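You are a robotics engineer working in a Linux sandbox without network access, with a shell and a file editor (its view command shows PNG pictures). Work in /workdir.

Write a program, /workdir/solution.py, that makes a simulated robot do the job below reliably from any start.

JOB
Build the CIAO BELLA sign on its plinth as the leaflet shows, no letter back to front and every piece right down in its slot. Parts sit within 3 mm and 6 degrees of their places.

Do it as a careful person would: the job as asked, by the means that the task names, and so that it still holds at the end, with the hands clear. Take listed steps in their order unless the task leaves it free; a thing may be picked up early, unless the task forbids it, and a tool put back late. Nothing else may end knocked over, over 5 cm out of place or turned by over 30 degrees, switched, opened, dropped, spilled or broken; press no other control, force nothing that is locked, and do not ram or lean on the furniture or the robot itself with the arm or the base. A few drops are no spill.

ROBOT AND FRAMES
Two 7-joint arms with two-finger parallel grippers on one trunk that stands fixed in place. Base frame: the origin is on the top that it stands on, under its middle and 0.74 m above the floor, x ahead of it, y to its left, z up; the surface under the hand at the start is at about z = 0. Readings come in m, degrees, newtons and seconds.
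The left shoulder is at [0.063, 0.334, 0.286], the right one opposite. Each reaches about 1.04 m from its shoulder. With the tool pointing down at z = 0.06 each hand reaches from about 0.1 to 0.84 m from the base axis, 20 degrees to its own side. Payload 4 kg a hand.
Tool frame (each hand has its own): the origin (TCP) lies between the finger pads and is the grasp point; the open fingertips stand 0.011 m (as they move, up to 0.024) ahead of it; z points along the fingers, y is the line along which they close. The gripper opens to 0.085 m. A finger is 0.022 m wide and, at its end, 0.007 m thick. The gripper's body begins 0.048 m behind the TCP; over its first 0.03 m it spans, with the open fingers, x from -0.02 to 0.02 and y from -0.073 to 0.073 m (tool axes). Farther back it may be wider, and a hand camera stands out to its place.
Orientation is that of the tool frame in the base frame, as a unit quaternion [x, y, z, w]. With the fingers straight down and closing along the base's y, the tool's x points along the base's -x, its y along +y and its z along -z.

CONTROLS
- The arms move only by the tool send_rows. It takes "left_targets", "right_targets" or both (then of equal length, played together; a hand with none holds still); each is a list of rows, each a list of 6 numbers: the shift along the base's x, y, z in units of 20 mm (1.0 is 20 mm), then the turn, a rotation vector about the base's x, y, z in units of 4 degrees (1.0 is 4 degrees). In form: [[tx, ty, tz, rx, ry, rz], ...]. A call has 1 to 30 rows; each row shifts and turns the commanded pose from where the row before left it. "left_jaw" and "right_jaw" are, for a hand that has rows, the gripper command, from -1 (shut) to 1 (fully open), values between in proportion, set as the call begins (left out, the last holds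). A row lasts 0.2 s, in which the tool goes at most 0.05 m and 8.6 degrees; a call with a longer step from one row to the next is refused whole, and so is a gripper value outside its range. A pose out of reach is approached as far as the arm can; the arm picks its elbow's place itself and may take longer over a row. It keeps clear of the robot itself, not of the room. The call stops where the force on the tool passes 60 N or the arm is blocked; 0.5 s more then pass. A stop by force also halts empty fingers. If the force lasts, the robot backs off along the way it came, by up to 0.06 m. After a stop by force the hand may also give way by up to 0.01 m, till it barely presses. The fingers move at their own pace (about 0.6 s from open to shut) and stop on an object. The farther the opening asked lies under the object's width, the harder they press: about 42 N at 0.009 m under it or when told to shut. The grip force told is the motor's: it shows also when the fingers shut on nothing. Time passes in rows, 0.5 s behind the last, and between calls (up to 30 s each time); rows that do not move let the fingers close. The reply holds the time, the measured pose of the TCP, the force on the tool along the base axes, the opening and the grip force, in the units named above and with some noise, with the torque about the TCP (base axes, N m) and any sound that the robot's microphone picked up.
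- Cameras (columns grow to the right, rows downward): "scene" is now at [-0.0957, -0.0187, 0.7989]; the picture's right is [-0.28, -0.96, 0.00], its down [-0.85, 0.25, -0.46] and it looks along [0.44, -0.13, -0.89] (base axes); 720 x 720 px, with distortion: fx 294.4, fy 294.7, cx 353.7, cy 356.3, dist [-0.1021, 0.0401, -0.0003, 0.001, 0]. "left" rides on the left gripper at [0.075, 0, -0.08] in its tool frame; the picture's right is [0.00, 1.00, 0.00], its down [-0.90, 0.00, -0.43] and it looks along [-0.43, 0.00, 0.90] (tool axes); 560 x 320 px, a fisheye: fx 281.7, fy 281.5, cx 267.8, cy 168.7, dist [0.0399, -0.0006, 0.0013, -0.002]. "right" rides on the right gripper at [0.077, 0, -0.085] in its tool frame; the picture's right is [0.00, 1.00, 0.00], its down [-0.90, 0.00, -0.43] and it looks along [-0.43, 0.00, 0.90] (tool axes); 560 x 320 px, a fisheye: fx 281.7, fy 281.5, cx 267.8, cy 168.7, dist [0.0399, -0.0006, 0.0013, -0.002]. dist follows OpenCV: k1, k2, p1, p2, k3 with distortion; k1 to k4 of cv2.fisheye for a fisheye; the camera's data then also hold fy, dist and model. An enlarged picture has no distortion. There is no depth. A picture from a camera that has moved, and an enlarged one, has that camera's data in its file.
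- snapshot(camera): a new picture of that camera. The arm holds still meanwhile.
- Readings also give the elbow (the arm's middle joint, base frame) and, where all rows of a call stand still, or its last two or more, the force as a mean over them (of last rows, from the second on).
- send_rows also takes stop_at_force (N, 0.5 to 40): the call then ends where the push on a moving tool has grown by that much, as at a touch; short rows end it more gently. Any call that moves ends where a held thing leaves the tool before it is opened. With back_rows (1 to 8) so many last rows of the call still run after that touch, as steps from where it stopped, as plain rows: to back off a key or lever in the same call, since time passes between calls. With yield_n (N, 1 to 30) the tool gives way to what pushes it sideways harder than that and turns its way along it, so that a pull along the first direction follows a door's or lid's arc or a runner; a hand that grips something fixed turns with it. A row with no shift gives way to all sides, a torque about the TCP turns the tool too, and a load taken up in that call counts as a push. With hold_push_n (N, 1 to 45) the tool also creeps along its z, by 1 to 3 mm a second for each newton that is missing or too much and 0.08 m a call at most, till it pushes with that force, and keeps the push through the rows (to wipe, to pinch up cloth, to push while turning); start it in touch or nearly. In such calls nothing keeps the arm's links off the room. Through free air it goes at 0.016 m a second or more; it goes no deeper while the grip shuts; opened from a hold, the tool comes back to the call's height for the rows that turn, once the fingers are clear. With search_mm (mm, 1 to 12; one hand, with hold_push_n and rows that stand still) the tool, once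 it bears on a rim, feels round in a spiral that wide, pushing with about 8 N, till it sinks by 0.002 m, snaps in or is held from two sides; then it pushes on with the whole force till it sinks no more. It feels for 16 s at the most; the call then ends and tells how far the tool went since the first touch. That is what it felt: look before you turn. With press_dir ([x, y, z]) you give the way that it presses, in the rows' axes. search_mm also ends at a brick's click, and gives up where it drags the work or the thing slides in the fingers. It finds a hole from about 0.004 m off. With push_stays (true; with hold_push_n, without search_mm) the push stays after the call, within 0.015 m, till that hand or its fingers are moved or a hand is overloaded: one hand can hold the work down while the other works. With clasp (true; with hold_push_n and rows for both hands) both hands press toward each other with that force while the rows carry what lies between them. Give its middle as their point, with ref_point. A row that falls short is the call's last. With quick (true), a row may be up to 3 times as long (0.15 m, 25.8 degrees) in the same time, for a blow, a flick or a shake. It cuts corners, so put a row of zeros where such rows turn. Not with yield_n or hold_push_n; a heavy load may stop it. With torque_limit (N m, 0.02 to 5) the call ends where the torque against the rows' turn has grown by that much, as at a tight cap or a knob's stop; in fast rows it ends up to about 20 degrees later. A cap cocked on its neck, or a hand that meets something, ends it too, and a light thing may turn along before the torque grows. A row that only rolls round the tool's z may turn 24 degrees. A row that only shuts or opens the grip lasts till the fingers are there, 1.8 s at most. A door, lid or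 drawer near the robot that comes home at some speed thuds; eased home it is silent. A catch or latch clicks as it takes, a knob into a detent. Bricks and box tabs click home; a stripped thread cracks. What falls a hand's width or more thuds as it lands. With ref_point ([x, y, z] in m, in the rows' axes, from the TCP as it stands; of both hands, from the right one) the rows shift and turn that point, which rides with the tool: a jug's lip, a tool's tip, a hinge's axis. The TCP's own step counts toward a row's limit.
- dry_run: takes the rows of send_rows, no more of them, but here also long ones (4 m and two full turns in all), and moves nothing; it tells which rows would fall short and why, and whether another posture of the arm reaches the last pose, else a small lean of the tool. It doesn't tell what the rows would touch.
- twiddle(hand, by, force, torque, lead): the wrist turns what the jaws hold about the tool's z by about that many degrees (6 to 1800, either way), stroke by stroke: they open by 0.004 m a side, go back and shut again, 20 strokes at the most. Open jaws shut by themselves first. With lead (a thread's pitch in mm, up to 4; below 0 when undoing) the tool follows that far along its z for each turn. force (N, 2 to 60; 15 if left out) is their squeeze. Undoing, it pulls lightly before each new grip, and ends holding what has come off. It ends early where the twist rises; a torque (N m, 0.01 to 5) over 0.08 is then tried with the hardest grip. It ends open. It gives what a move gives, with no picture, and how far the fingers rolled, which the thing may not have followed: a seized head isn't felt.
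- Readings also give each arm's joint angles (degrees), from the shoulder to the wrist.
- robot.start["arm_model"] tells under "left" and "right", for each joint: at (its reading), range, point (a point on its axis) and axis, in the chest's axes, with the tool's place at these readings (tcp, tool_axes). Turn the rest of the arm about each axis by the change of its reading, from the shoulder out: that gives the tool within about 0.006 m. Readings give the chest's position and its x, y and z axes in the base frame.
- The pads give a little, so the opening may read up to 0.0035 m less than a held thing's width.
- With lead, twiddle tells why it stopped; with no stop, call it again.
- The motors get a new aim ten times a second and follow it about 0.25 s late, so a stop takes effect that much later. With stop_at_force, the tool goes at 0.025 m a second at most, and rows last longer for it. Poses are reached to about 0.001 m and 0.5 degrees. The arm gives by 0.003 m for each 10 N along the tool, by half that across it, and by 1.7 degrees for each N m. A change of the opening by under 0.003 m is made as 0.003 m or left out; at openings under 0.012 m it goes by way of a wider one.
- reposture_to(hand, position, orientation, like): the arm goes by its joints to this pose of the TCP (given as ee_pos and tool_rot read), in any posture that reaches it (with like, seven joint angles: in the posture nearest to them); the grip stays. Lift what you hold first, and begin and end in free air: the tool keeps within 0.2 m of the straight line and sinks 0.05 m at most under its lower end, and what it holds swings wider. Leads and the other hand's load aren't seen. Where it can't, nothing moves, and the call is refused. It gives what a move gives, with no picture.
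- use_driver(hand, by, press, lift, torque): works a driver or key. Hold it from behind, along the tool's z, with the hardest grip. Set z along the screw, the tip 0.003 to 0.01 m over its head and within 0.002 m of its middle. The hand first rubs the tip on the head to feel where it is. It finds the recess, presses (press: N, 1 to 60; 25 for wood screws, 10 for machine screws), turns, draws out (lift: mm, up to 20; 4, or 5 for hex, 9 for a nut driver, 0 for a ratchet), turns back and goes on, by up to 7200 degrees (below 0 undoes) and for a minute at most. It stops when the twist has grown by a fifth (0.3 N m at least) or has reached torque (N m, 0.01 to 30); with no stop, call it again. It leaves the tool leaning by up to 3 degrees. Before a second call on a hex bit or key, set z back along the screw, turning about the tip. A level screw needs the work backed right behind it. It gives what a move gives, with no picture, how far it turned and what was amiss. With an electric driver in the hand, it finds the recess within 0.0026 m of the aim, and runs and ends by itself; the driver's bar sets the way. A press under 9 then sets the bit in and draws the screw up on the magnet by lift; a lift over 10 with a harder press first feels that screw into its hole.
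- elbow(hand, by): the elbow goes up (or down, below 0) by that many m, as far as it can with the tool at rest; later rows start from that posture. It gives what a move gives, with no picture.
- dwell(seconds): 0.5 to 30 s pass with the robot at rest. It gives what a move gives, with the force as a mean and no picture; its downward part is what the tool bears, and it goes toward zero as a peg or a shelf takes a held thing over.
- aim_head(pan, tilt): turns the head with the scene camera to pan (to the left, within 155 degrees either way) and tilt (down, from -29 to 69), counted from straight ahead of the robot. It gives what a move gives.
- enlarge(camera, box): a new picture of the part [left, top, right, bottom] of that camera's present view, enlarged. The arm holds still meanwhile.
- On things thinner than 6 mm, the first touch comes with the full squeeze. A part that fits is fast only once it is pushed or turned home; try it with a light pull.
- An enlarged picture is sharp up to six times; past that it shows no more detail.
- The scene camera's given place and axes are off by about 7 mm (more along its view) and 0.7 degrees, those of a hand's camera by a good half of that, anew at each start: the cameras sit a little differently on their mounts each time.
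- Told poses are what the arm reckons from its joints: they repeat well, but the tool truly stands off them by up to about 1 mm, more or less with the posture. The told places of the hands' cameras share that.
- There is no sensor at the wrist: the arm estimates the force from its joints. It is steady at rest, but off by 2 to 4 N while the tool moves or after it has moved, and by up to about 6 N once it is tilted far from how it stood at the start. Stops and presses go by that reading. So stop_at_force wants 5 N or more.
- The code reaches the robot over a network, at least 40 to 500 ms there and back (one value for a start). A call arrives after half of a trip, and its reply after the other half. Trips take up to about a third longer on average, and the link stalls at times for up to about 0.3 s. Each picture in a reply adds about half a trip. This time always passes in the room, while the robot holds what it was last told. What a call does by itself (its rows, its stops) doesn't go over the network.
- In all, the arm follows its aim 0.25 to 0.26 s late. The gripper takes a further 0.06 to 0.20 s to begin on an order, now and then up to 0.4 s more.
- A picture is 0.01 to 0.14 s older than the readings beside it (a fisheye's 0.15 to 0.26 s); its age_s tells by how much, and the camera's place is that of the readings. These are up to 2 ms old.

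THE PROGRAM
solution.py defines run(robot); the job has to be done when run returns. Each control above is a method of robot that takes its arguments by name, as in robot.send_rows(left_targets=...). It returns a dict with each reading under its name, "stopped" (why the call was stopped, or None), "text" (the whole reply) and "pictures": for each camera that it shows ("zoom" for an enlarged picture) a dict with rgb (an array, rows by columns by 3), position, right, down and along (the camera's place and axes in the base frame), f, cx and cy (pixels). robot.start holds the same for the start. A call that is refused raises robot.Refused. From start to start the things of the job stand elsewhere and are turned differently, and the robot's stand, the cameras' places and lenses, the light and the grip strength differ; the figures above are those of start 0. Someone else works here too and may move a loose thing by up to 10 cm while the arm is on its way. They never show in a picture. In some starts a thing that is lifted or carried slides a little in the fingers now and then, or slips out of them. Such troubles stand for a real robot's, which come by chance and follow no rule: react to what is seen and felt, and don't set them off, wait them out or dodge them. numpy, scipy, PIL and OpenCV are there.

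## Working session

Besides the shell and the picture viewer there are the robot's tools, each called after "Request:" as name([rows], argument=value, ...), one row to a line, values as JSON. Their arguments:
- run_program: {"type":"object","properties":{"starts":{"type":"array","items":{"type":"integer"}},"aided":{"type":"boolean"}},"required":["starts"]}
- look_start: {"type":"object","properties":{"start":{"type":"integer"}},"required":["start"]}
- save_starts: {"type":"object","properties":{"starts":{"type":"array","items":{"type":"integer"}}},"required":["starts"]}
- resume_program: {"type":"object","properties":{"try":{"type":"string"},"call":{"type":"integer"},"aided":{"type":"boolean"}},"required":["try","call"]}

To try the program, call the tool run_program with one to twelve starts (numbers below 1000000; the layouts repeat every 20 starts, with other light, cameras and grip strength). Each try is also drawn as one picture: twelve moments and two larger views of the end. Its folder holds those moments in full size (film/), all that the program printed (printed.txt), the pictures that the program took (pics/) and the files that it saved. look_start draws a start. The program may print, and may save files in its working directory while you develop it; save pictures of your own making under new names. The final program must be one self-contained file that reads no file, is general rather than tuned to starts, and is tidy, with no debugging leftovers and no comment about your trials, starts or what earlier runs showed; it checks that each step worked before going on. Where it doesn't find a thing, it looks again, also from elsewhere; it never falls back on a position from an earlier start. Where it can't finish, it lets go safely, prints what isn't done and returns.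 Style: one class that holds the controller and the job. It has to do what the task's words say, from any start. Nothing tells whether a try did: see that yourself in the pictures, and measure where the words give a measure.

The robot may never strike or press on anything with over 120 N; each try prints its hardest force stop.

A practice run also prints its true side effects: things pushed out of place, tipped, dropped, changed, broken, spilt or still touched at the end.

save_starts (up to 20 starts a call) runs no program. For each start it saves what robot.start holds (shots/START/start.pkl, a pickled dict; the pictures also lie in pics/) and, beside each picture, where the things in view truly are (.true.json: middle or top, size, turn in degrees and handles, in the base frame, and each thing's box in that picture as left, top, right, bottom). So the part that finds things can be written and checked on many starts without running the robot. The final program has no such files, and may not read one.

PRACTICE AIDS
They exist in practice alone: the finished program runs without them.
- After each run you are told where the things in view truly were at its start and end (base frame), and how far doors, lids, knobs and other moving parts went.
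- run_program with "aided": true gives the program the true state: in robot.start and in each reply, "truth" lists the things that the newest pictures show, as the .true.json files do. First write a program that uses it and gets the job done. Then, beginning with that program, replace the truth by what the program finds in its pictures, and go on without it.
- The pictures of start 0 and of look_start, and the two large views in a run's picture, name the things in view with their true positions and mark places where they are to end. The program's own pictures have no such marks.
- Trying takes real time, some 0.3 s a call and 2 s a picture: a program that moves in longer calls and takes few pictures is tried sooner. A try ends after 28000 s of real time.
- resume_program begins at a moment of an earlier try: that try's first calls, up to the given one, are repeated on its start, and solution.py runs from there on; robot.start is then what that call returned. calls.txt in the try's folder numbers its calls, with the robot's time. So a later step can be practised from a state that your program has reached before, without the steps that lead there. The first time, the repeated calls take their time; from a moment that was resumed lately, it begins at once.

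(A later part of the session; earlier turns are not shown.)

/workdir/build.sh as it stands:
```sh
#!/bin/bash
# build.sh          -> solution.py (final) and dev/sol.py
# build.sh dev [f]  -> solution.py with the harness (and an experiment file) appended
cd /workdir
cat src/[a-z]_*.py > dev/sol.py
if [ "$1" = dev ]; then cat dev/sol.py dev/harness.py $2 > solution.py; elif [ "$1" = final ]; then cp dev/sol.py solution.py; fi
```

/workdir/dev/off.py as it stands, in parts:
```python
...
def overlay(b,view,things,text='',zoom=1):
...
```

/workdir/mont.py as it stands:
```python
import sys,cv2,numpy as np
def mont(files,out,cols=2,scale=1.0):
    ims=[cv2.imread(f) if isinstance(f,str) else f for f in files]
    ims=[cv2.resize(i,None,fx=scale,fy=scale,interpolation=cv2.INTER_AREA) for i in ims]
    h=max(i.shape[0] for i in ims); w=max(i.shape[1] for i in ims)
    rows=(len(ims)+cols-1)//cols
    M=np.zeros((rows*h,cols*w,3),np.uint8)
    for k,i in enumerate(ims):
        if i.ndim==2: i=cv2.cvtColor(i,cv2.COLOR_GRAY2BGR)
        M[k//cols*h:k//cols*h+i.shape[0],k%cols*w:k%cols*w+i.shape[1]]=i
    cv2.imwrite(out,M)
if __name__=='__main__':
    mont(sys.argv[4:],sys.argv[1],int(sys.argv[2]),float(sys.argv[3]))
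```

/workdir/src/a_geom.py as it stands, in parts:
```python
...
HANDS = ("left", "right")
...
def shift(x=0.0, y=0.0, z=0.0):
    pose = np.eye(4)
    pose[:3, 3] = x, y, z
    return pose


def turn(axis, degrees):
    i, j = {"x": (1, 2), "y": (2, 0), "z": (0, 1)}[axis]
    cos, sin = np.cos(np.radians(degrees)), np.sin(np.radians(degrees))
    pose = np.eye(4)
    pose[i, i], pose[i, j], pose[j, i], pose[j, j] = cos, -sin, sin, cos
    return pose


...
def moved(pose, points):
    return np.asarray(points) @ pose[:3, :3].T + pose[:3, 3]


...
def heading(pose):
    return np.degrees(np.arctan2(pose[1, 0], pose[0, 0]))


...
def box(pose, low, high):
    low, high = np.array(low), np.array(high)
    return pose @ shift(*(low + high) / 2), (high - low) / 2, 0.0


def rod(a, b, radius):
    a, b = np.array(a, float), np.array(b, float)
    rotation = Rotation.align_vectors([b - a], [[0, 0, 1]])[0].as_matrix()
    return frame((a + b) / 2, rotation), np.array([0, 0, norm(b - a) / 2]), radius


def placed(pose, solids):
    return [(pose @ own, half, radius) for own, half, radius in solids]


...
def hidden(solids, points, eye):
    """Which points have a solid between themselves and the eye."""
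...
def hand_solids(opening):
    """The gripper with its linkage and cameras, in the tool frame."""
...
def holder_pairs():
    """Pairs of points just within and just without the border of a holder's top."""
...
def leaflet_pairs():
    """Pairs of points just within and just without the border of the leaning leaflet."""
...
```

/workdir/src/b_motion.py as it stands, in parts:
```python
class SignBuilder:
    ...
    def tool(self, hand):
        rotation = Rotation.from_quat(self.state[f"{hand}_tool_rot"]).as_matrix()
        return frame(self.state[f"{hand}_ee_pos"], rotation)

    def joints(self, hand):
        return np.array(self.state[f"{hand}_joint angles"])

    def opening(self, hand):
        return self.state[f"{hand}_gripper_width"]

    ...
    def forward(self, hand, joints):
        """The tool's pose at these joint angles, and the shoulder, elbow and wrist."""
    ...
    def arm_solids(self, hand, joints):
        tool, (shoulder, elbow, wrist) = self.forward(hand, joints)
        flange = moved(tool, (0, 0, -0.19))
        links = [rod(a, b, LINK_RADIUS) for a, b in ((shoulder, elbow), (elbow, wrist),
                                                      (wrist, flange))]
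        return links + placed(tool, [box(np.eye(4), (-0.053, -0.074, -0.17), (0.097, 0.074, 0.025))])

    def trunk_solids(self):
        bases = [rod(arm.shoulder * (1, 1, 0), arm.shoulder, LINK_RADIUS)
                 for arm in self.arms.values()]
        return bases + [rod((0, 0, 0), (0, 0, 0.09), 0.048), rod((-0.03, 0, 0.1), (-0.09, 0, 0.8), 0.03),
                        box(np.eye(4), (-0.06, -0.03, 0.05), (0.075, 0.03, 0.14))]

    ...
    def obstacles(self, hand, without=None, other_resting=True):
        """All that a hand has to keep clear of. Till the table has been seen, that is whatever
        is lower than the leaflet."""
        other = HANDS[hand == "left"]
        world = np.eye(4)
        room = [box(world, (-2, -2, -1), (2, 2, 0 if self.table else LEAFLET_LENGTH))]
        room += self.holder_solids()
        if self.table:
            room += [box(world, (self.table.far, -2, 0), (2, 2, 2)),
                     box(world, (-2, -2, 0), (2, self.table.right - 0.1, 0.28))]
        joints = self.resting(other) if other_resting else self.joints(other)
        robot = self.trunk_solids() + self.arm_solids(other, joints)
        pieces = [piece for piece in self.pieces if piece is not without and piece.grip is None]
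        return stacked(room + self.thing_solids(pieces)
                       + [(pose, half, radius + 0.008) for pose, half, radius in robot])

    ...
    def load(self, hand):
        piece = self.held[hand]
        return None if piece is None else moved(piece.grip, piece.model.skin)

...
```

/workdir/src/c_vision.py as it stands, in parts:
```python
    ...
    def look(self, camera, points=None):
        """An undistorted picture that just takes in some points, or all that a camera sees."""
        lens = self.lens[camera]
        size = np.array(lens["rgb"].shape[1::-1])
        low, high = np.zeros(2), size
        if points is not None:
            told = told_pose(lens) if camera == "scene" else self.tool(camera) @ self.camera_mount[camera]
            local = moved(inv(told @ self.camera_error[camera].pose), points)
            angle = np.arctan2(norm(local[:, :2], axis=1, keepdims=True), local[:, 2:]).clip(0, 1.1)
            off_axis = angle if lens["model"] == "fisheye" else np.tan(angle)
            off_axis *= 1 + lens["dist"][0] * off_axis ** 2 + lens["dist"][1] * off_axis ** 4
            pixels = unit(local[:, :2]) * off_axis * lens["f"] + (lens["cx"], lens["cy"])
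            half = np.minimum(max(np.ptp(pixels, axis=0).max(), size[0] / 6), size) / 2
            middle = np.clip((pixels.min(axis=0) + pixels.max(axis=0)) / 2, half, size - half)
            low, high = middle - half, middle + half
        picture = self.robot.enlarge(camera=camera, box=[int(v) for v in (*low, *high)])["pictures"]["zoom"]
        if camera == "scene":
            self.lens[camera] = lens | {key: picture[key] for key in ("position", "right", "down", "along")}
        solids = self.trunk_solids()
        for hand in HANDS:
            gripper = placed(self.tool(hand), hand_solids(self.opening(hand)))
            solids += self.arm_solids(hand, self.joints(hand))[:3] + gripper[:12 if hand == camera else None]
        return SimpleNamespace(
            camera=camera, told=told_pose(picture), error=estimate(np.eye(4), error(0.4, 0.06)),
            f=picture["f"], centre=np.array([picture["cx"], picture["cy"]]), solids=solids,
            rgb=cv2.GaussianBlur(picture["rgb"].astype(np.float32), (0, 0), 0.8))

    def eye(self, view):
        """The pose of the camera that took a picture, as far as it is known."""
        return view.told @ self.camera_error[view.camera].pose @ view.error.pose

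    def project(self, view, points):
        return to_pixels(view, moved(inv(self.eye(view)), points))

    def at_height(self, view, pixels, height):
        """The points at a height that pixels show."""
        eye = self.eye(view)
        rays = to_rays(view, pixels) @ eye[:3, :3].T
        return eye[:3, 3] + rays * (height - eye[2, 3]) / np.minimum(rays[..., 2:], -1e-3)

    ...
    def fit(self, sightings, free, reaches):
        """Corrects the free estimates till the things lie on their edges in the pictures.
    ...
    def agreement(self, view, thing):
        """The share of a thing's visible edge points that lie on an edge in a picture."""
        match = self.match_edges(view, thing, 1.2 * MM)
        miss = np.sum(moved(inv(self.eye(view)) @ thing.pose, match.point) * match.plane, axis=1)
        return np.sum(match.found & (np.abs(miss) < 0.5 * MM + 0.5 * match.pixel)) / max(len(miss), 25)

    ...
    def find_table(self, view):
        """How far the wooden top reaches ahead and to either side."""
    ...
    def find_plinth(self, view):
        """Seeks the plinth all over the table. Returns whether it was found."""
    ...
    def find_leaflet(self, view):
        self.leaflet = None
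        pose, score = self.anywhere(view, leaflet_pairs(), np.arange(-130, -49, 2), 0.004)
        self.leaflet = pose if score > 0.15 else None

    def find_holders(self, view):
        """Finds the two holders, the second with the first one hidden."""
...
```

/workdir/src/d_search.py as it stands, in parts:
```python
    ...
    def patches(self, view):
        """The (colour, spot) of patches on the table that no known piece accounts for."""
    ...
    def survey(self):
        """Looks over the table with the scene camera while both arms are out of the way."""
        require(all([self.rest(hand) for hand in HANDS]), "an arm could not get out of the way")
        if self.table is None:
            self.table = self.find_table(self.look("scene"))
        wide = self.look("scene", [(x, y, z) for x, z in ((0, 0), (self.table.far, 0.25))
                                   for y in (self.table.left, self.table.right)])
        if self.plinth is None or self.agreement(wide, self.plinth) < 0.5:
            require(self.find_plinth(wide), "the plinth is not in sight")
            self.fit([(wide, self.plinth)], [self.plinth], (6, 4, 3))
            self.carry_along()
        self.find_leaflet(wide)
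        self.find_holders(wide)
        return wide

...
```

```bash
            if isinstance(o, np.ndarray) and o.ndim == 3 and id(o) in _S.rgb: return ('rgb', _S.rgb[id(o)][0])
    with open('dbg/%03d_%s.pkl' % (_S.n, tag), 'wb') as f: P(f).dump((d, more))
_S.rgb = {}
def _wrap(name):
    def deco(f):
        old = getattr(SignBuilder, name)
        setattr(SignBuilder, name, lambda self, *a, **k: f(self, _ft.partial(old, self, *a, **k), *a, **k))
    return deco
@_wrap('look')
def _(b, go, *a, **k):
    v = go(); v.call = _S.calls; name = 'v%03d' % _S.calls
    cv2.imwrite('dbg/%s.png' % name, v.rgb[..., ::-1].round().astype(np.uint8))
    _S.rgb[id(v.rgb)] = (name, v.rgb); _S.views = getattr(_S, 'views', [])[-11:] + [v]
    for key in [k for k in _S.rgb if not any(id(w.rgb) == k for w in _S.views)]: del _S.rgb[key]
    _dump(b, 'look%03d' % _S.calls, view=v, truth=getattr(_S, 'truth', None))
    return v
@_wrap('recognise')
def _(b, go, view, spot, colour, *a):
    r = go(); _log('  rec', view.camera, view.call, spot, ' | '.join('%s h%.0f d%.2f' % (p.kind, heading(p.pose), p.doubt) for p in r[:3])); return r
@_wrap('identify')
def _(b, go, *a):
    go(); _log('  +', _pc(b.pieces[-1]) if b.pieces else None)
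@_wrap('forget')
def _(b, go, p):
    if p is not None: _log('  forget', _pc(p))
    go()
@_wrap('anywhere')
def _(b, go, view, pairs, *a):
    r = go(); _S.any = getattr(_S, 'any', []) + ['%s %.2f' % (_p(r[0]), r[1])]; return r
@_wrap('survey')
def _(b, go):
    _S.any = []
    try: return go()
    finally: _log('survey', *_S.any)
@_wrap('calibrate')
def _(b, go):
    _log('table', b.table, 'plinth', _p(b.plinth.pose)); go()
    _log('calibrated', _p(b.plinth.pose), *['%s %s' % (c, to_twist(e.pose) * 1e3) for c, e in b.camera_error.items()])
    V = _S.views[-7:]; _log('   ', *['%s %.2f %s' % (v.camera[0], b.agreement(v, b.plinth), (to_twist(v.error.pose) * 1e3).round(1)) for v in V]); _dump(b, 'cal', views=V)
@_wrap('approach')
def _(b, go, plan):
    r = go(); _log('APPROACH', r, _pc(plan.piece), plan.hand, 'tilt %.0f w%.0f cost %.1f' % (-np.degrees(np.arcsin((plan.piece.pose @ plan.grasp.pose)[2, 0])), plan.grasp.width * 1e3, plan.cost), plan.slot or _p(plan.pose), b.joints(plan.hand).round()); return r
@_wrap('travel')
def _(b, go, hand, goal, *a):
    r = go()
    if not r: _log('travel failed', hand, goal.round(), b.joints(hand).round(), _p(b.tool(hand)))
    return r
@_wrap('reposture')
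def _(b, go, hand, goal):
    q = b.joints(hand); r = go(); _log('reposture', hand, r, q.round(), '->', goal.round()); return r
@_wrap('sight_loose')
def _(b, go, hand, piece):
    old = piece.pose
    try: go()
    finally: _log('  loose', _pc(piece), 'moved', (to_twist(inv(old) @ piece.pose)[:3] * 1e3).round(1)); _dump(b, 'loose', piece=piece, views=_S.views[-1:])
@_wrap('sight_held')
def _(b, go, hand, slot=None, *a):
    piece = b.held[hand]; old = piece.grip; pl = b.plinth.pose
    try: return go()
    finally:
        d = to_twist(inv(old) @ inv(b.tool(hand)) @ piece.pose); t = ''
        if slot:
            e = to_twist(inv(b.plinth.pose @ slot_pose(*slot)) @ piece.pose)
            t = 'in slot %s plinth moved %s agree %s' % (_p(inv(b.plinth.pose @ slot_pose(*slot)) @ piece.pose), (to_twist(inv(pl @ slot_pose(*slot)) @ b.plinth.pose @ slot_pose(*slot))[:3] * 1e3).round(1), np.round([b.agreement(v, b.plinth) for v in _S.views[-2:]], 2))
        _log('  held d%.2f slid' % getattr(piece, 'doubt', -1), (d[:3] * 1e3).round(1), np.degrees(d[3:]).round(1), t); _dump(b, 'held', piece=piece, views=_S.views[-2:], slot=slot, hand=hand)
@_wrap('follow')
def _(b, go, hand, path, opening=None, **o):
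    t = b.state['clock']; r = go()
    if o or opening == 0 or getattr(_S, 'verbose', 0): _log('  follow', o, 'off', ((b.tool(hand) - path[-1])[:3, 3] * 1e3).round(1), 'F', b.state[hand + '_ft_force'], 'w', b.opening(hand), b.state[hand + '_finger_force'], '%.1fs' % (b.state['clock'] - t))
    return r
@_wrap('settle')
def _(b, go, hand, pose):
    e = ((b.tool(hand) - pose)[:3, 3] * 1e3).round(1); go(); _log('  settle', e, ((b.tool(hand) - pose)[:3, 3] * 1e3).round(1))
def experiment(b): b.build()
def run(robot):
    b = _S.b = SignBuilder(_Robot(robot))
    try: experiment(b)
    except Exception: _tb.print_exc(); print(_tb.format_exc())
    _log('real %.0f s, cpu %.0f s' % (_time.time() - _S.t0, _time.process_time() - _S.cpu0))
EOF
cat > dev/x_survey.py <<'EOF'
def experiment(b):
    b.get_ready()
    b.look('scene', moved(b.leaflet @ turn('x', -LEAFLET_LEAN), [(-.21, 0, 0), (.21, 0, 0), (-.21, 0, .3), (.21, 0, .3)]))
    _log('missing', b.missing()); _dump(b, 'end')
EOF
./build.sh dev dev/x_survey.py; cat > dev/t2.py <<'EOF'
from off import *
for n in map(int,sys.argv[1:]):
    b=true_world(n); t=time.time(); out=[]
    for kind,step,index in LEAFLET_ORDER:
        for stage in range(3):
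            P=b.loose(kind)
            pl=sorted((q for p in P for q in b.plans(p,(step,index))),key=lambda q:q.cost)
            if not pl: out.append(kind+' NONE'); break
            q=pl[0]; p=q.piece; tilt=np.degrees(np.arcsin(q.grasp.pose[2,0]))
            out.append('%s:%s%+d%s/%.1f'%(kind.split()[1][:2],q.hand[0],-round(tilt),'e'*(q.grasp.width>.03),q.cost)+('' if q.slot else '>(%.2f %.2f %d)'%(*q.pose[:2,3],heading(q.pose))))
            p.slot=q.slot; p.pose=q.pose
            if q.slot: break
    print(n,'%.0fs'%(time.time()-t),' '.join(out),flush=True)
EOF
python3 - <<'EOF'
s=open('/workdir/dev/off.py').read()
s=s.replace("    b.pieces=true_pieces(b,T)\n","    b.pieces=true_pieces(b,T)\n    b.holders=[shift(*t['centre'][:2])@turn('z',t['yaw']) for t in T if 'holder' in t['name']]\n")
s+='''
def load(f):
    import os,re
    n=int(re.search(r'start(\\d+)',f).group(1)); b=builder(n)
    class U(pickle.Unpickler):
        def persistent_load(s,pid):
            return b.models[pid[1]] if pid[0]=='model' else cv2.imread(os.path.dirname(f)+'/'+pid[1]+'.png')[...,::-1].astype(np.float32)
    d,more=U(open(f,'rb')).load(); vars(b).update(d)
    return b,SimpleNamespace(**more)
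'''
open('/workdir/dev/off.py','w').write(s)
EOF
export OMP_NUM_THREADS=1 OPENBLAS_NUM_THREADS=1; (python3 dev/t2.py 0 4 6 8 > /tmp/a.txt 2>&1 & python3 dev/t2.py 14 16 18 1 > /tmp/b.txt 2>&1; wait; cat /tmp/a.txt /tmp/b.txt)
```

```text
0 12s B:r+12/2.1 E:l+0/0.8 L:l+0/0.9 L:l-12/2.6 A:r+0/2.1>(0.46 0.03 -90) A:l+0/1.1 C:l+0/0.9 I:r+22/1.9 A:l+0/0.9 O:r+0/0.9 le:r+0/0.9 le:r+0/1.0
4 13s B:r+52/3.5>(0.38 0.21 -59) B:l+0/0.7 E:r+0/1.5 L:l+0/1.1 L:r+0/1.3 A:l-22/4.5 C:r+0/1.2 I:l-12/1.7 A:l+52/3.6>(0.38 0.01 -120) A:r+0/0.8 O:r-12/1.8 le:l+0/0.9 le:r+0/1.1
Traceback (most recent call last):
  File "/workdir/dev/t2.py", line 10, in <module>
    out.append('%s:%s%+d%s/%.1f'%(kind.split()[1][:2],q.hand[0],-round(tilt),'e'*(q.grasp.width>.03),q.cost)+('' if q.slot else '>(%.2f %.2f %d)'%(*q.pose[:2,3],heading(q.pose))))
                                                                             ~~~^^~~~~~~~~~~~~~~~~~~
TypeError: can't multiply sequence by non-int of type 'numpy.bool'
14 11s B:r+22/3.8 E:r+0/1.2 L:r+0/1.3 L:l-12/2.0 A:r+12/3.0 C:r+0/0.9 I:l-12/1.8 A:l+52/3.5>(0.26 0.20 -120) A:r+0/0.9 O:r-12/2.0 le:l+0/0.7 le:r+52/2.9
16 9s B:l-12/2.5 E:l+12/2.7 L:r+0/1.0 L:l+12/1.5 A:r+0/1.0 C:l+0/1.2 I:l+0/0.8 A:l+0/0.8 O:l+12/1.2 le:l+0/0.8 le:l+0/0.9
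18 14s B:l+0/1.4 E:l+0/1.3 L:l+0/0.7 L:l+0/1.0 A:r+0/1.5 C:l+0/0.7 I:l+0/1.0 A:l+0/0.9 O:l+0/1.2 le:r+0/1.0 le:l+42/3.0>(0.42 -0.25 -90) le:r+0/0.7
1 9s B:l+0/1.8 E:r+0/1.8 L:l+0/1.0 L:r+0/1.3 A:l+22/4.4 C:r+12/1.5 I:l+0/1.0 A:r-12/2.7 O:r+0/1.0 le:l+0/0.9 le:r+0/1.0
```

```bash
cd /workdir && sed -i "s/'e'\*(q.grasp.width>.03)/'e'*int(q.grasp.width>.03)/" dev/t2.py
python3 dev/t2.py 6 8
```

```text
6 15s B:r+0/1.0 E:l+0/0.8 L:l+0/0.9 L:r+0/2.3>(0.14 0.06 59) L:l+0/1.3 A:r+0/2.2>(0.50 0.18 -90) A:l+0/1.1 C:r+0/0.8 I:r+0/1.4 A:r+0/1.3 O:r+0/1.3 le:r+0/0.9 le:r+45e/5.0>(0.14 0.10 -90) le:r+0/1.4
8 10s B:l-12/2.8 E:l+12/1.9 L:r+0/1.0 L:l+0/1.4 A:l+0/1.1 C:l+0/0.7 I:l+0/0.7 A:l+0/0.7 O:l+0/0.7 le:l+0/1.0 le:l+22/1.5
```

Request:
run_program(starts=[0,6], aided=true)

```text
start 0: the program ran to its end; ended at 21 s after 11 calls; force stops 0; side effects: none; picture: runs/008_start0/film.png
truly, at the start (base frame, m): pink b letter middle [0.184, -0.52, 0.046], turned -64.0 degrees; pink e letter middle [0.317, 0.147, 0.046], turned 65.0 degrees; pink l letter middle [0.221, -0.426, 0.046], turned -64.0 degrees; pink l letter middle [0.413, 0.177, 0.046], turned 65.0 degrees; pink a letter middle [0.281, -0.548, 0.046], turned -64.0 degrees; wooden lemon middle [0.387, -0.432, 0.036], turned -114.0 degrees; blue c letter middle [0.385, 0.115, 0.046], turned 65.0 degrees; blue i letter middle [0.154, -0.459, 0.046], turned -64.0 degrees; blue a letter middle [0.374, 0.27, 0.046], turned -115.0 degrees; blue o letter middle [0.345, 0.209, 0.046], turned -115.0 degrees; wooden lemon middle [0.202, 0.208, 0.036], turned -50.0 degrees; leaflet middle [0.593, -0.232, 0.133], turned -102.0 degrees; slotted letter holder middle [0.218, -0.504, 0.011], turned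 -64.0 degrees; stepped sign plinth middle [0.308, -0.16, 0.046], turned -90.0 degrees; slotted letter holder middle [0.379, 0.193, 0.011], turned -115.0 degrees
truly, at the end (base frame, m): pink b letter middle [0.184, -0.52, 0.046], turned -64.0 degrees; pink e letter middle [0.317, 0.147, 0.046], turned 65.0 degrees; pink l letter middle [0.221, -0.426, 0.046], turned -64.0 degrees; pink l letter middle [0.413, 0.177, 0.046], turned 65.0 degrees; pink a letter middle [0.281, -0.548, 0.046], turned -64.0 degrees; wooden lemon middle [0.387, -0.432, 0.036], turned -114.0 degrees; blue c letter middle [0.385, 0.115, 0.046], turned 65.0 degrees; blue i letter middle [0.154, -0.459, 0.046], turned -64.0 degrees; blue a letter middle [0.374, 0.27, 0.046], turned -115.0 degrees; blue o letter middle [0.345, 0.209, 0.046], turned -115.0 degrees; wooden lemon middle [0.202, 0.208, 0.036], turned -50.0 degrees; slotted letter holder middle [0.218, -0.504, 0.011], turned -64.0 degrees
[6 13s] reposture left True [-9. -2. 55. 99.  2. 82. 99.] -> [-65.   0.   0.  98.   0.  82. 100.]
[9 20s] reposture right True [ -15.   -2.   49.   99.    1.   82. -101.] -> [ -65.    0.    0.   98.    0.   82. -100.]
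[11 20s] survey (50.0 -1150.0 0.0 h-136.0 l0.0) 0.00
Traceback (most recent call last):
  File "solution.py", line 1593, in run
    try: experiment(b)
         ~~~~~~~~~~^^^
  File "solution.py", line 1597, in experiment
    b.get_ready()
    ~~~~~~~~~~~^^
  File "solution.py", line 1464, in get_ready
    self.survey()
    ~~~~~~~~~~~^^
  File "solution.py", line 1523, in <lambda>
    setattr(SignBuilder, name, lambda self, *a, **k: f(self, _ft.partial(old, self, *a, **k), *a, **k))
                                                     ~^^^^^^^^^^^^^^^^^^^^^^^^^^^^^^^^^^^^^^^^^^^^^^^^
  File "solution.py", line 1549, in _
    try: return go()
                ~~^^
  File "solution.py", line 1135, in survey
    require(self.find_plinth(wide), "the plinth is not in sight")
    ~~~~~~~^^^^^^^^^^^^^^^^^^^^^^^^^^^^^^^^^^^^^^^^^^^^^^^^^^^^^^
  File "solution.py", line 132, in require
    raise RuntimeError(trouble)
RuntimeError: the plinth is not in sight
Traceback (most recent call last):
  File "solution.py", line 1593, in run
    try: experiment(b)
         ~~~~~~~~~~^^^
  File "solution.py", line 1597, in experiment
    b.get_ready()
    ~~~~~~~~~~~^^
  File "solution.py", line 1464, in get_ready
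    self.survey()
    ~~~~~~~~~~~^^
  File "solution.py", line 1523, in <lambda>
    setattr(SignBuilder, name, lambda self, *a, **k: f(self, _ft.partial(old, self, *a, **k), *a, **k))
                                                     ~^^^^^^^^^^^^^^^^^^^^^^^^^^^^^^^^^^^^^^^^^^^^^^^^
  File "solution.py", line 1549, in _
    try: return go()
                ~~^^
  File "solution.py", line 1135, in survey
    require(self.find_plinth(wide), "the plinth is not in sight")
    ~~~~~~~^^^^^^^^^^^^^^^^^^^^^^^^^^^^^^^^^^^^^^^^^^^^^^^^^^^^^^
  File "solution.py", line 132, in require
    raise RuntimeError(trouble)
RuntimeError: the plinth is not in sight

[11 20s] real 31 s, cpu 7 s

start 6: the program ran to its end; ended at 13 s after 10 calls; force stops 0; side effects: none; picture: runs/008_start6/film.png
truly, at the start (base frame, m): pink b letter middle [0.26, -0.571, 0.046], turned -74.0 degrees; pink e letter middle [0.275, 0.091, 0.046], turned 75.0 degrees; pink l letter middle [0.314, -0.485, 0.046], turned -74.0 degrees; pink l letter middle [0.365, 0.137, 0.046], turned 75.0 degrees; pink a letter middle [0.351, -0.616, 0.046], turned -74.0 degrees; wooden lemon middle [0.082, -0.421, 0.036], turned -169.0 degrees; blue c letter middle [0.347, 0.071, 0.046], turned 75.0 degrees; blue i letter middle [0.242, -0.505, 0.046], turned -74.0 degrees; blue a letter middle [0.311, 0.222, 0.046], turned -105.0 degrees; blue o letter middle [0.293, 0.156, 0.046], turned -105.0 degrees; wooden lemon middle [0.068, 0.175, 0.036], turned -20.0 degrees; leaflet middle [0.571, -0.157, 0.133], turned -85.0 degrees; slotted letter holder middle [0.296, -0.561, 0.011], turned -74.0 degrees; slotted letter holder middle [0.329, 0.147, 0.011], turned -105.0 degrees;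 stepped sign plinth middle [0.258, -0.21, 0.046], turned -90.0 degrees
truly, at the end (base frame, m): pink b letter middle [0.26, -0.571, 0.046], turned -74.0 degrees; pink e letter middle [0.275, 0.091, 0.046], turned 75.0 degrees; pink l letter middle [0.314, -0.485, 0.046], turned -74.0 degrees; pink l letter middle [0.365, 0.137, 0.046], turned 75.0 degrees; pink a letter middle [0.351, -0.616, 0.046], turned -74.0 degrees; wooden lemon middle [0.082, -0.421, 0.036], turned -169.0 degrees; blue c letter middle [0.347, 0.071, 0.046], turned 75.0 degrees; blue i letter middle [0.242, -0.505, 0.046], turned -74.0 degrees; blue a letter middle [0.311, 0.222, 0.046], turned -105.0 degrees; blue o letter middle [0.293, 0.156, 0.046], turned -105.0 degrees; wooden lemon middle [0.068, 0.175, 0.036], turned -20.0 degrees; slotted letter holder middle [0.296, -0.561, 0.011], turned -74.0 degrees
[6 11s] reposture left True [-24.  -1.  40.  99.   1.  82. 100.] -> [-65.   0.   0.  98.   0.  82. 100.]
[10 12s] survey (50.0 -1150.0 0.0 h-136.0 l0.0) 0.00
Traceback (most recent call last):
  File "solution.py", line 1593, in run
    try: experiment(b)
         ~~~~~~~~~~^^^
  File "solution.py", line 1597, in experiment
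    b.get_ready()
    ~~~~~~~~~~~^^
  File "solution.py", line 1464, in get_ready
    self.survey()
    ~~~~~~~~~~~^^
  File "solution.py", line 1523, in <lambda>
    setattr(SignBuilder, name, lambda self, *a, **k: f(self, _ft.partial(old, self, *a, **k), *a, **k))
                                                     ~^^^^^^^^^^^^^^^^^^^^^^^^^^^^^^^^^^^^^^^^^^^^^^^^
  File "solution.py", line 1549, in _
    try: return go()
                ~~^^
  File "solution.py", line 1135, in survey
    require(self.find_plinth(wide), "the plinth is not in sight")
    ~~~~~~~^^^^^^^^^^^^^^^^^^^^^^^^^^^^^^^^^^^^^^^^^^^^^^^^^^^^^^
  File "solution.py", line 132, in require
    raise RuntimeError(trouble)
RuntimeError: the plinth is not in sight
Traceback (most recent call last):
  File "solution.py", line 1593, in run
    try: experiment(b)
         ~~~~~~~~~~^^^
  File "solution.py", line 1597, in experiment
    b.get_ready()
    ~~~~~~~~~~~^^
  File "solution.py", line 1464, in get_ready
    self.survey()
    ~~~~~~~~~~~^^
  File "solution.py", line 1523, in <lambda>
    setattr(SignBuilder, name, lambda self, *a, **k: f(self, _ft.partial(old, self, *a, **k), *a, **k))
                                                     ~^^^^^^^^^^^^^^^^^^^^^^^^^^^^^^^^^^^^^^^^^^^^^^^^
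  File "solution.py", line 1549, in _
    try: return go()
                ~~^^
  File "solution.py", line 1135, in survey
    require(self.find_plinth(wide), "the plinth is not in sight")
    ~~~~~~~^^^^^^^^^^^^^^^^^^^^^^^^^^^^^^^^^^^^^^^^^^^^^^^^^^^^^^
  File "solution.py", line 132, in require
    raise RuntimeError(trouble)
RuntimeError: the plinth is not in sight

[10 12s] real 27 s, cpu 7 s
```

```bash
cd /workdir && ls runs/008_start0/dbg && python3 mont.py pics/a.png 2 1 runs/008_start0/dbg/v010.png runs/008_start0/dbg/v011.png runs/008_start6/dbg/v009.png runs/008_start6/dbg/v010.png; cat runs/008_start0/pics/*zoom.json
```

```text
001_look010.pkl
002_look011.pkl
v010.png
v011.png
{"position": [-0.096, -0.0, 0.7963], "right": [-0.0012, -1.0, 0.0], "down": [-0.9069, 0.0011, -0.4213], "along": [0.4213, -0.0005, -0.9069], "f": 277.3, "cx": 355.6, "cy": 356.2, "age_s": 0.045}{"position": [-0.096, -0.0, 0.7963], "right": [-0.0012, -1.0, 0.0], "down": [-0.9069, 0.0011, -0.4213], "along": [0.4213, -0.0005, -0.9069], "f": 277.3, "cx": 355.6, "cy": 356.2, "age_s": 0.052}
```

View /workdir/pics/a.png

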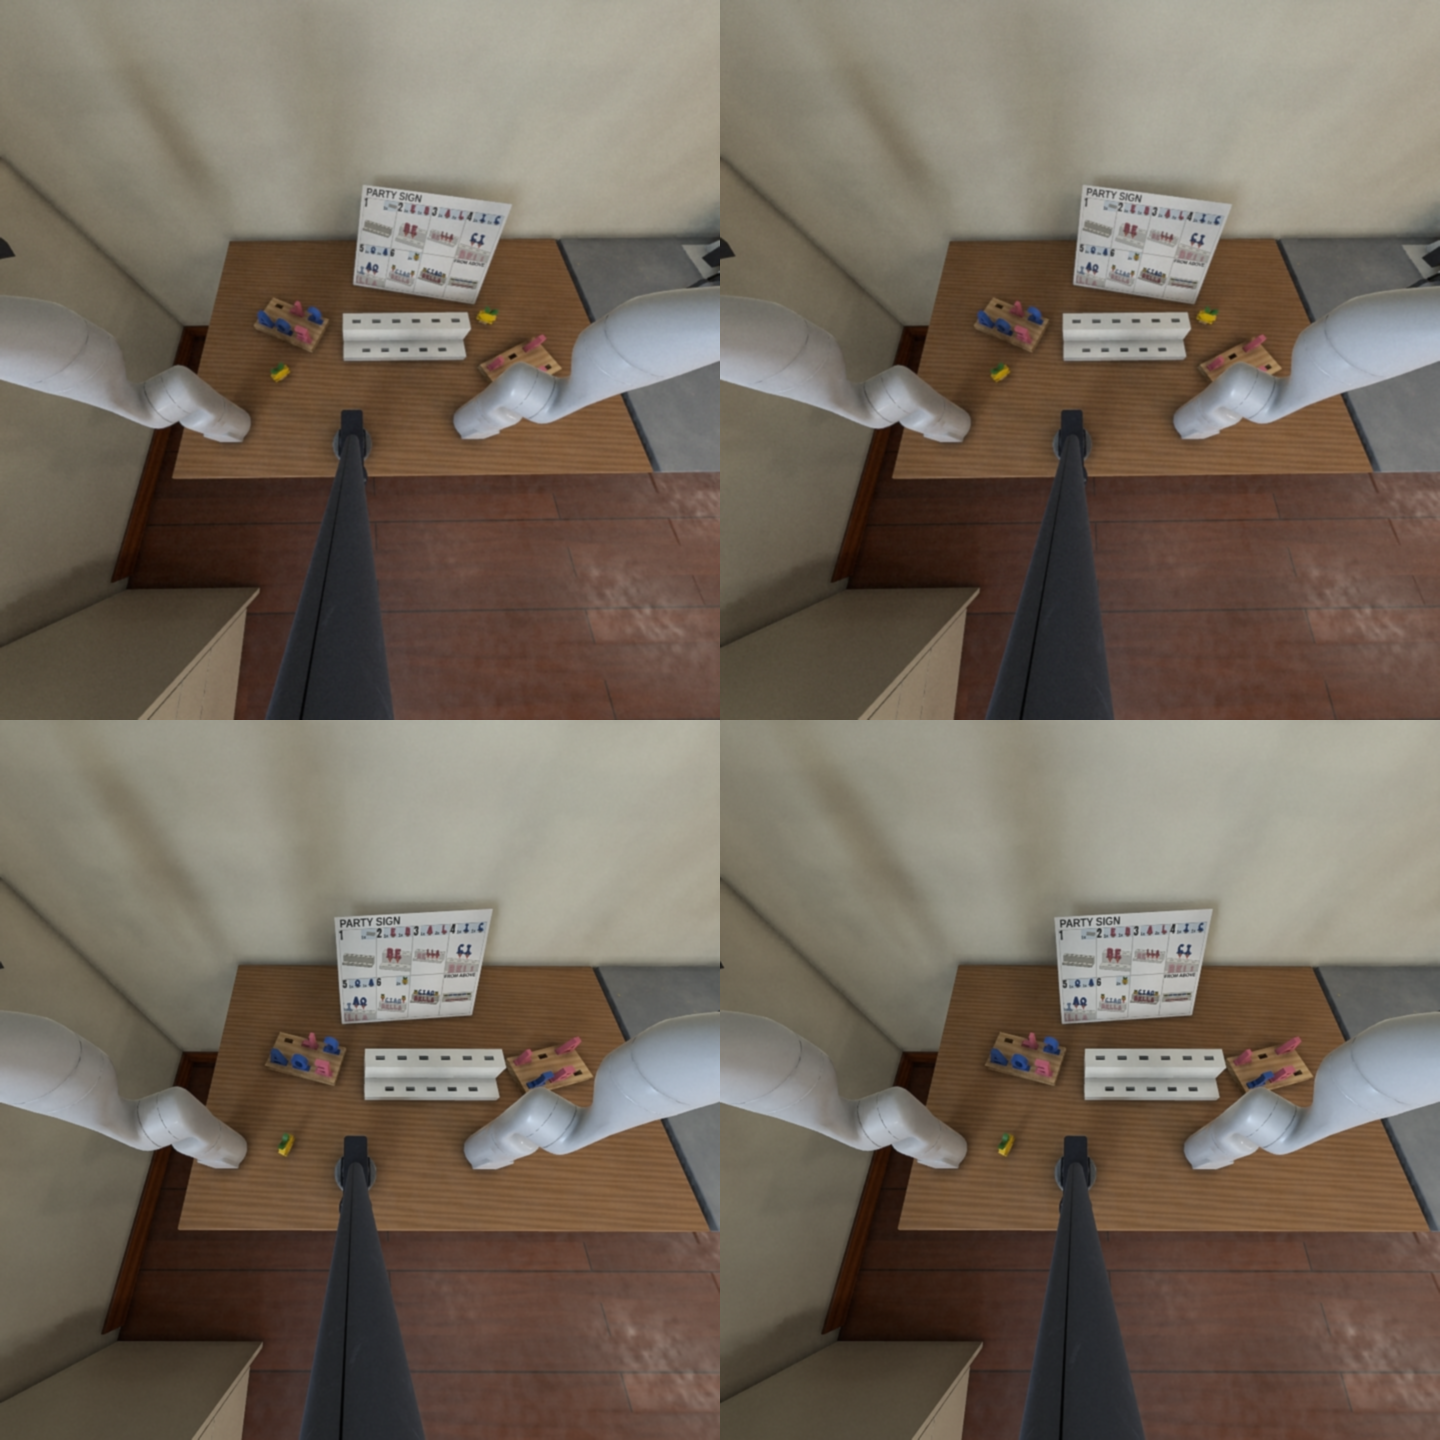

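```bash
cd /workdir && python3 - <<'EOF'
s=open('/workdir/src/b_motion.py').read()
s=s.replace("rod((-0.03, 0, 0.1), (-0.09, 0, 0.8), 0.03)","rod((-0.01, 0, 0.1), (-0.1, 0, 0.66), 0.022)")
s=s.replace('''        return links + placed(tool, [box(np.eye(4), (-0.053, -0.074, -0.17), (0.097, 0.074, 0.025))])
''','''        swing = shift(*shoulder) @ turn("z", -self.arms[hand].side * joints[0])
        return links + [box(swing, (-0.048, -0.085, -0.09), (0.048, 0.085, 0.07))]
''')
s=s.replace('''        robot = self.trunk_solids() + self.arm_solids(other, joints)
''','''        robot = self.trunk_solids() + self.arm_solids(other, joints) + [
            box(self.forward(other, joints)[0], (-0.053, -0.074, -0.17), (0.097, 0.074, 0.025))]
''')
open('/workdir/src/b_motion.py','w').write(s)
s=open('/workdir/src/c_vision.py').read()
s=s.replace('''        solids = self.trunk_solids()
        for hand in HANDS:
            gripper = placed(self.tool(hand), hand_solids(self.opening(hand)))
            solids += self.arm_solids(hand, self.joints(hand))[:3] + gripper[:12 if hand == camera else None]
        return''','''        return''').replace("solids=solids,\n            rgb","solids=self.robot_solids(camera),\n            rgb")
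s=s.replace('''    def eye(self, view):''','''    def robot_solids(self, camera):
        """What of the robot may stand in a camera's way."""
        solids = self.trunk_solids()
        for hand in HANDS:
            gripper = hand_solids(self.opening(hand))[:12 if hand == camera else None]
            solids += self.arm_solids(hand, self.joints(hand)) + placed(self.tool(hand), gripper)
        return solids

    def eye(self, view):''')
open('/workdir/src/c_vision.py','w').write(s)
s=open('/workdir/src/d_search.py').read()
s=s.replace('''        wide = self.look("scene", [(x, y, z) for x, z in ((0, 0), (self.table.far, 0.25))
                                   for y in (self.table.left, self.table.right)])''','''        wide = self.look("scene", [(x, y, 0) for x in (0, self.table.far)
                                   for y in (self.table.left, self.table.right)])''')
open('/workdir/src/d_search.py','w').write(s)
EOF
./build.sh; cat > dev/t4.py <<'EOF'
from off import *
ims=[]
for f in ['runs/008_start0/dbg/001_look010.pkl','runs/008_start6/dbg/001_look009.pkl']:
    b,m=load(f); v=m.view; v.solids=b.robot_solids('scene')
    t=time.time()
    b.table=b.find_table(v); print(b.table)
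    old=b.anywhere
    def anyw(*a):
        r=old(*a); print(r[0][:2,3],heading(r[0]),r[1],time.time()-t); return r
    b.anywhere=anyw
    b.find_plinth(v); b.fit([(v,b.plinth)],[b.plinth],(6,4,3)); print(b.agreement(v,b.plinth)); b.find_leaflet(v); b.find_holders(v)
    print(list(b.patches(v)))
    px=np.stack(np.meshgrid(np.arange(0,720,2),np.arange(0,720,2)),-1)
    h=hidden(v.solids,b.at_height(v,px,0).reshape(-1,3),b.eye(v)[:3,3]).reshape(360,360)
    im=overlay(b,v,[b.plinth]); im[...,2][cv2.resize(h.astype(np.uint8),(720,720))>0]=200
    for pose,pairs in [(b.leaflet,leaflet_pairs())]+[(p,holder_pairs()) for p in b.holders]:
        for u in b.project(v,moved(pose,pairs.mean(1))): cv2.circle(im,tuple(int(round(x)) for x in u),1,(255,255,0),-1)
    ims.append(im[150:520])
mont(ims,'pics/a.png',1,2)
EOF
python3 dev/t4.py
```

```text
namespace(far=np.float64(0.7899999999999996), left=np.float64(0.5000000000000016), right=np.float64(-0.7899999999999996))
[ 0.317 -0.149] -90.0 0.966237 2.069427013397217
0.575107296137339
[ 0.51 -0.2 ] -100.0 0.68633914 4.677056312561035
[0.386 0.208] -116.00000000000001 0.521359 5.30216121673584
[0.386 0.208] -116.00000000000001 0.521359 5.945591926574707
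[('pink', array([0.415, 0.188, 0.05 ])), ('pink', array([0.323, 0.161, 0.05 ])), ('blue', array([0.396, 0.126, 0.05 ])), ('blue', array([0.359, 0.23 , 0.05 ])), ('yellow', array([ 0.404, -0.42 ,  0.03 ])), ('yellow', array([0.212, 0.224, 0.03 ]))]
namespace(far=np.float64(0.7199999999999996), left=np.float64(0.4700000000000015), right=np.float64(-0.8499999999999996))
[ 0.257 -0.212] -90.0 0.909795 1.9728710651397705
0.7022222222222222
[ 0.494 -0.164] -88.0 0.734521 3.9685003757476807
[0.326 0.148] -108.0 0.6330512 4.537590503692627
[0.326 0.148] -108.0 0.6330512 5.106906414031982
[('pink', array([0.359, 0.129, 0.05 ])), ('pink', array([0.284, 0.093, 0.05 ])), ('blue', array([0.352, 0.067, 0.05 ])), ('blue', array([0.313, 0.223, 0.05 ])), ('blue', array([0.3  , 0.162, 0.05 ])), ('yellow', array([0.074, 0.173, 0.03 ]))]
```

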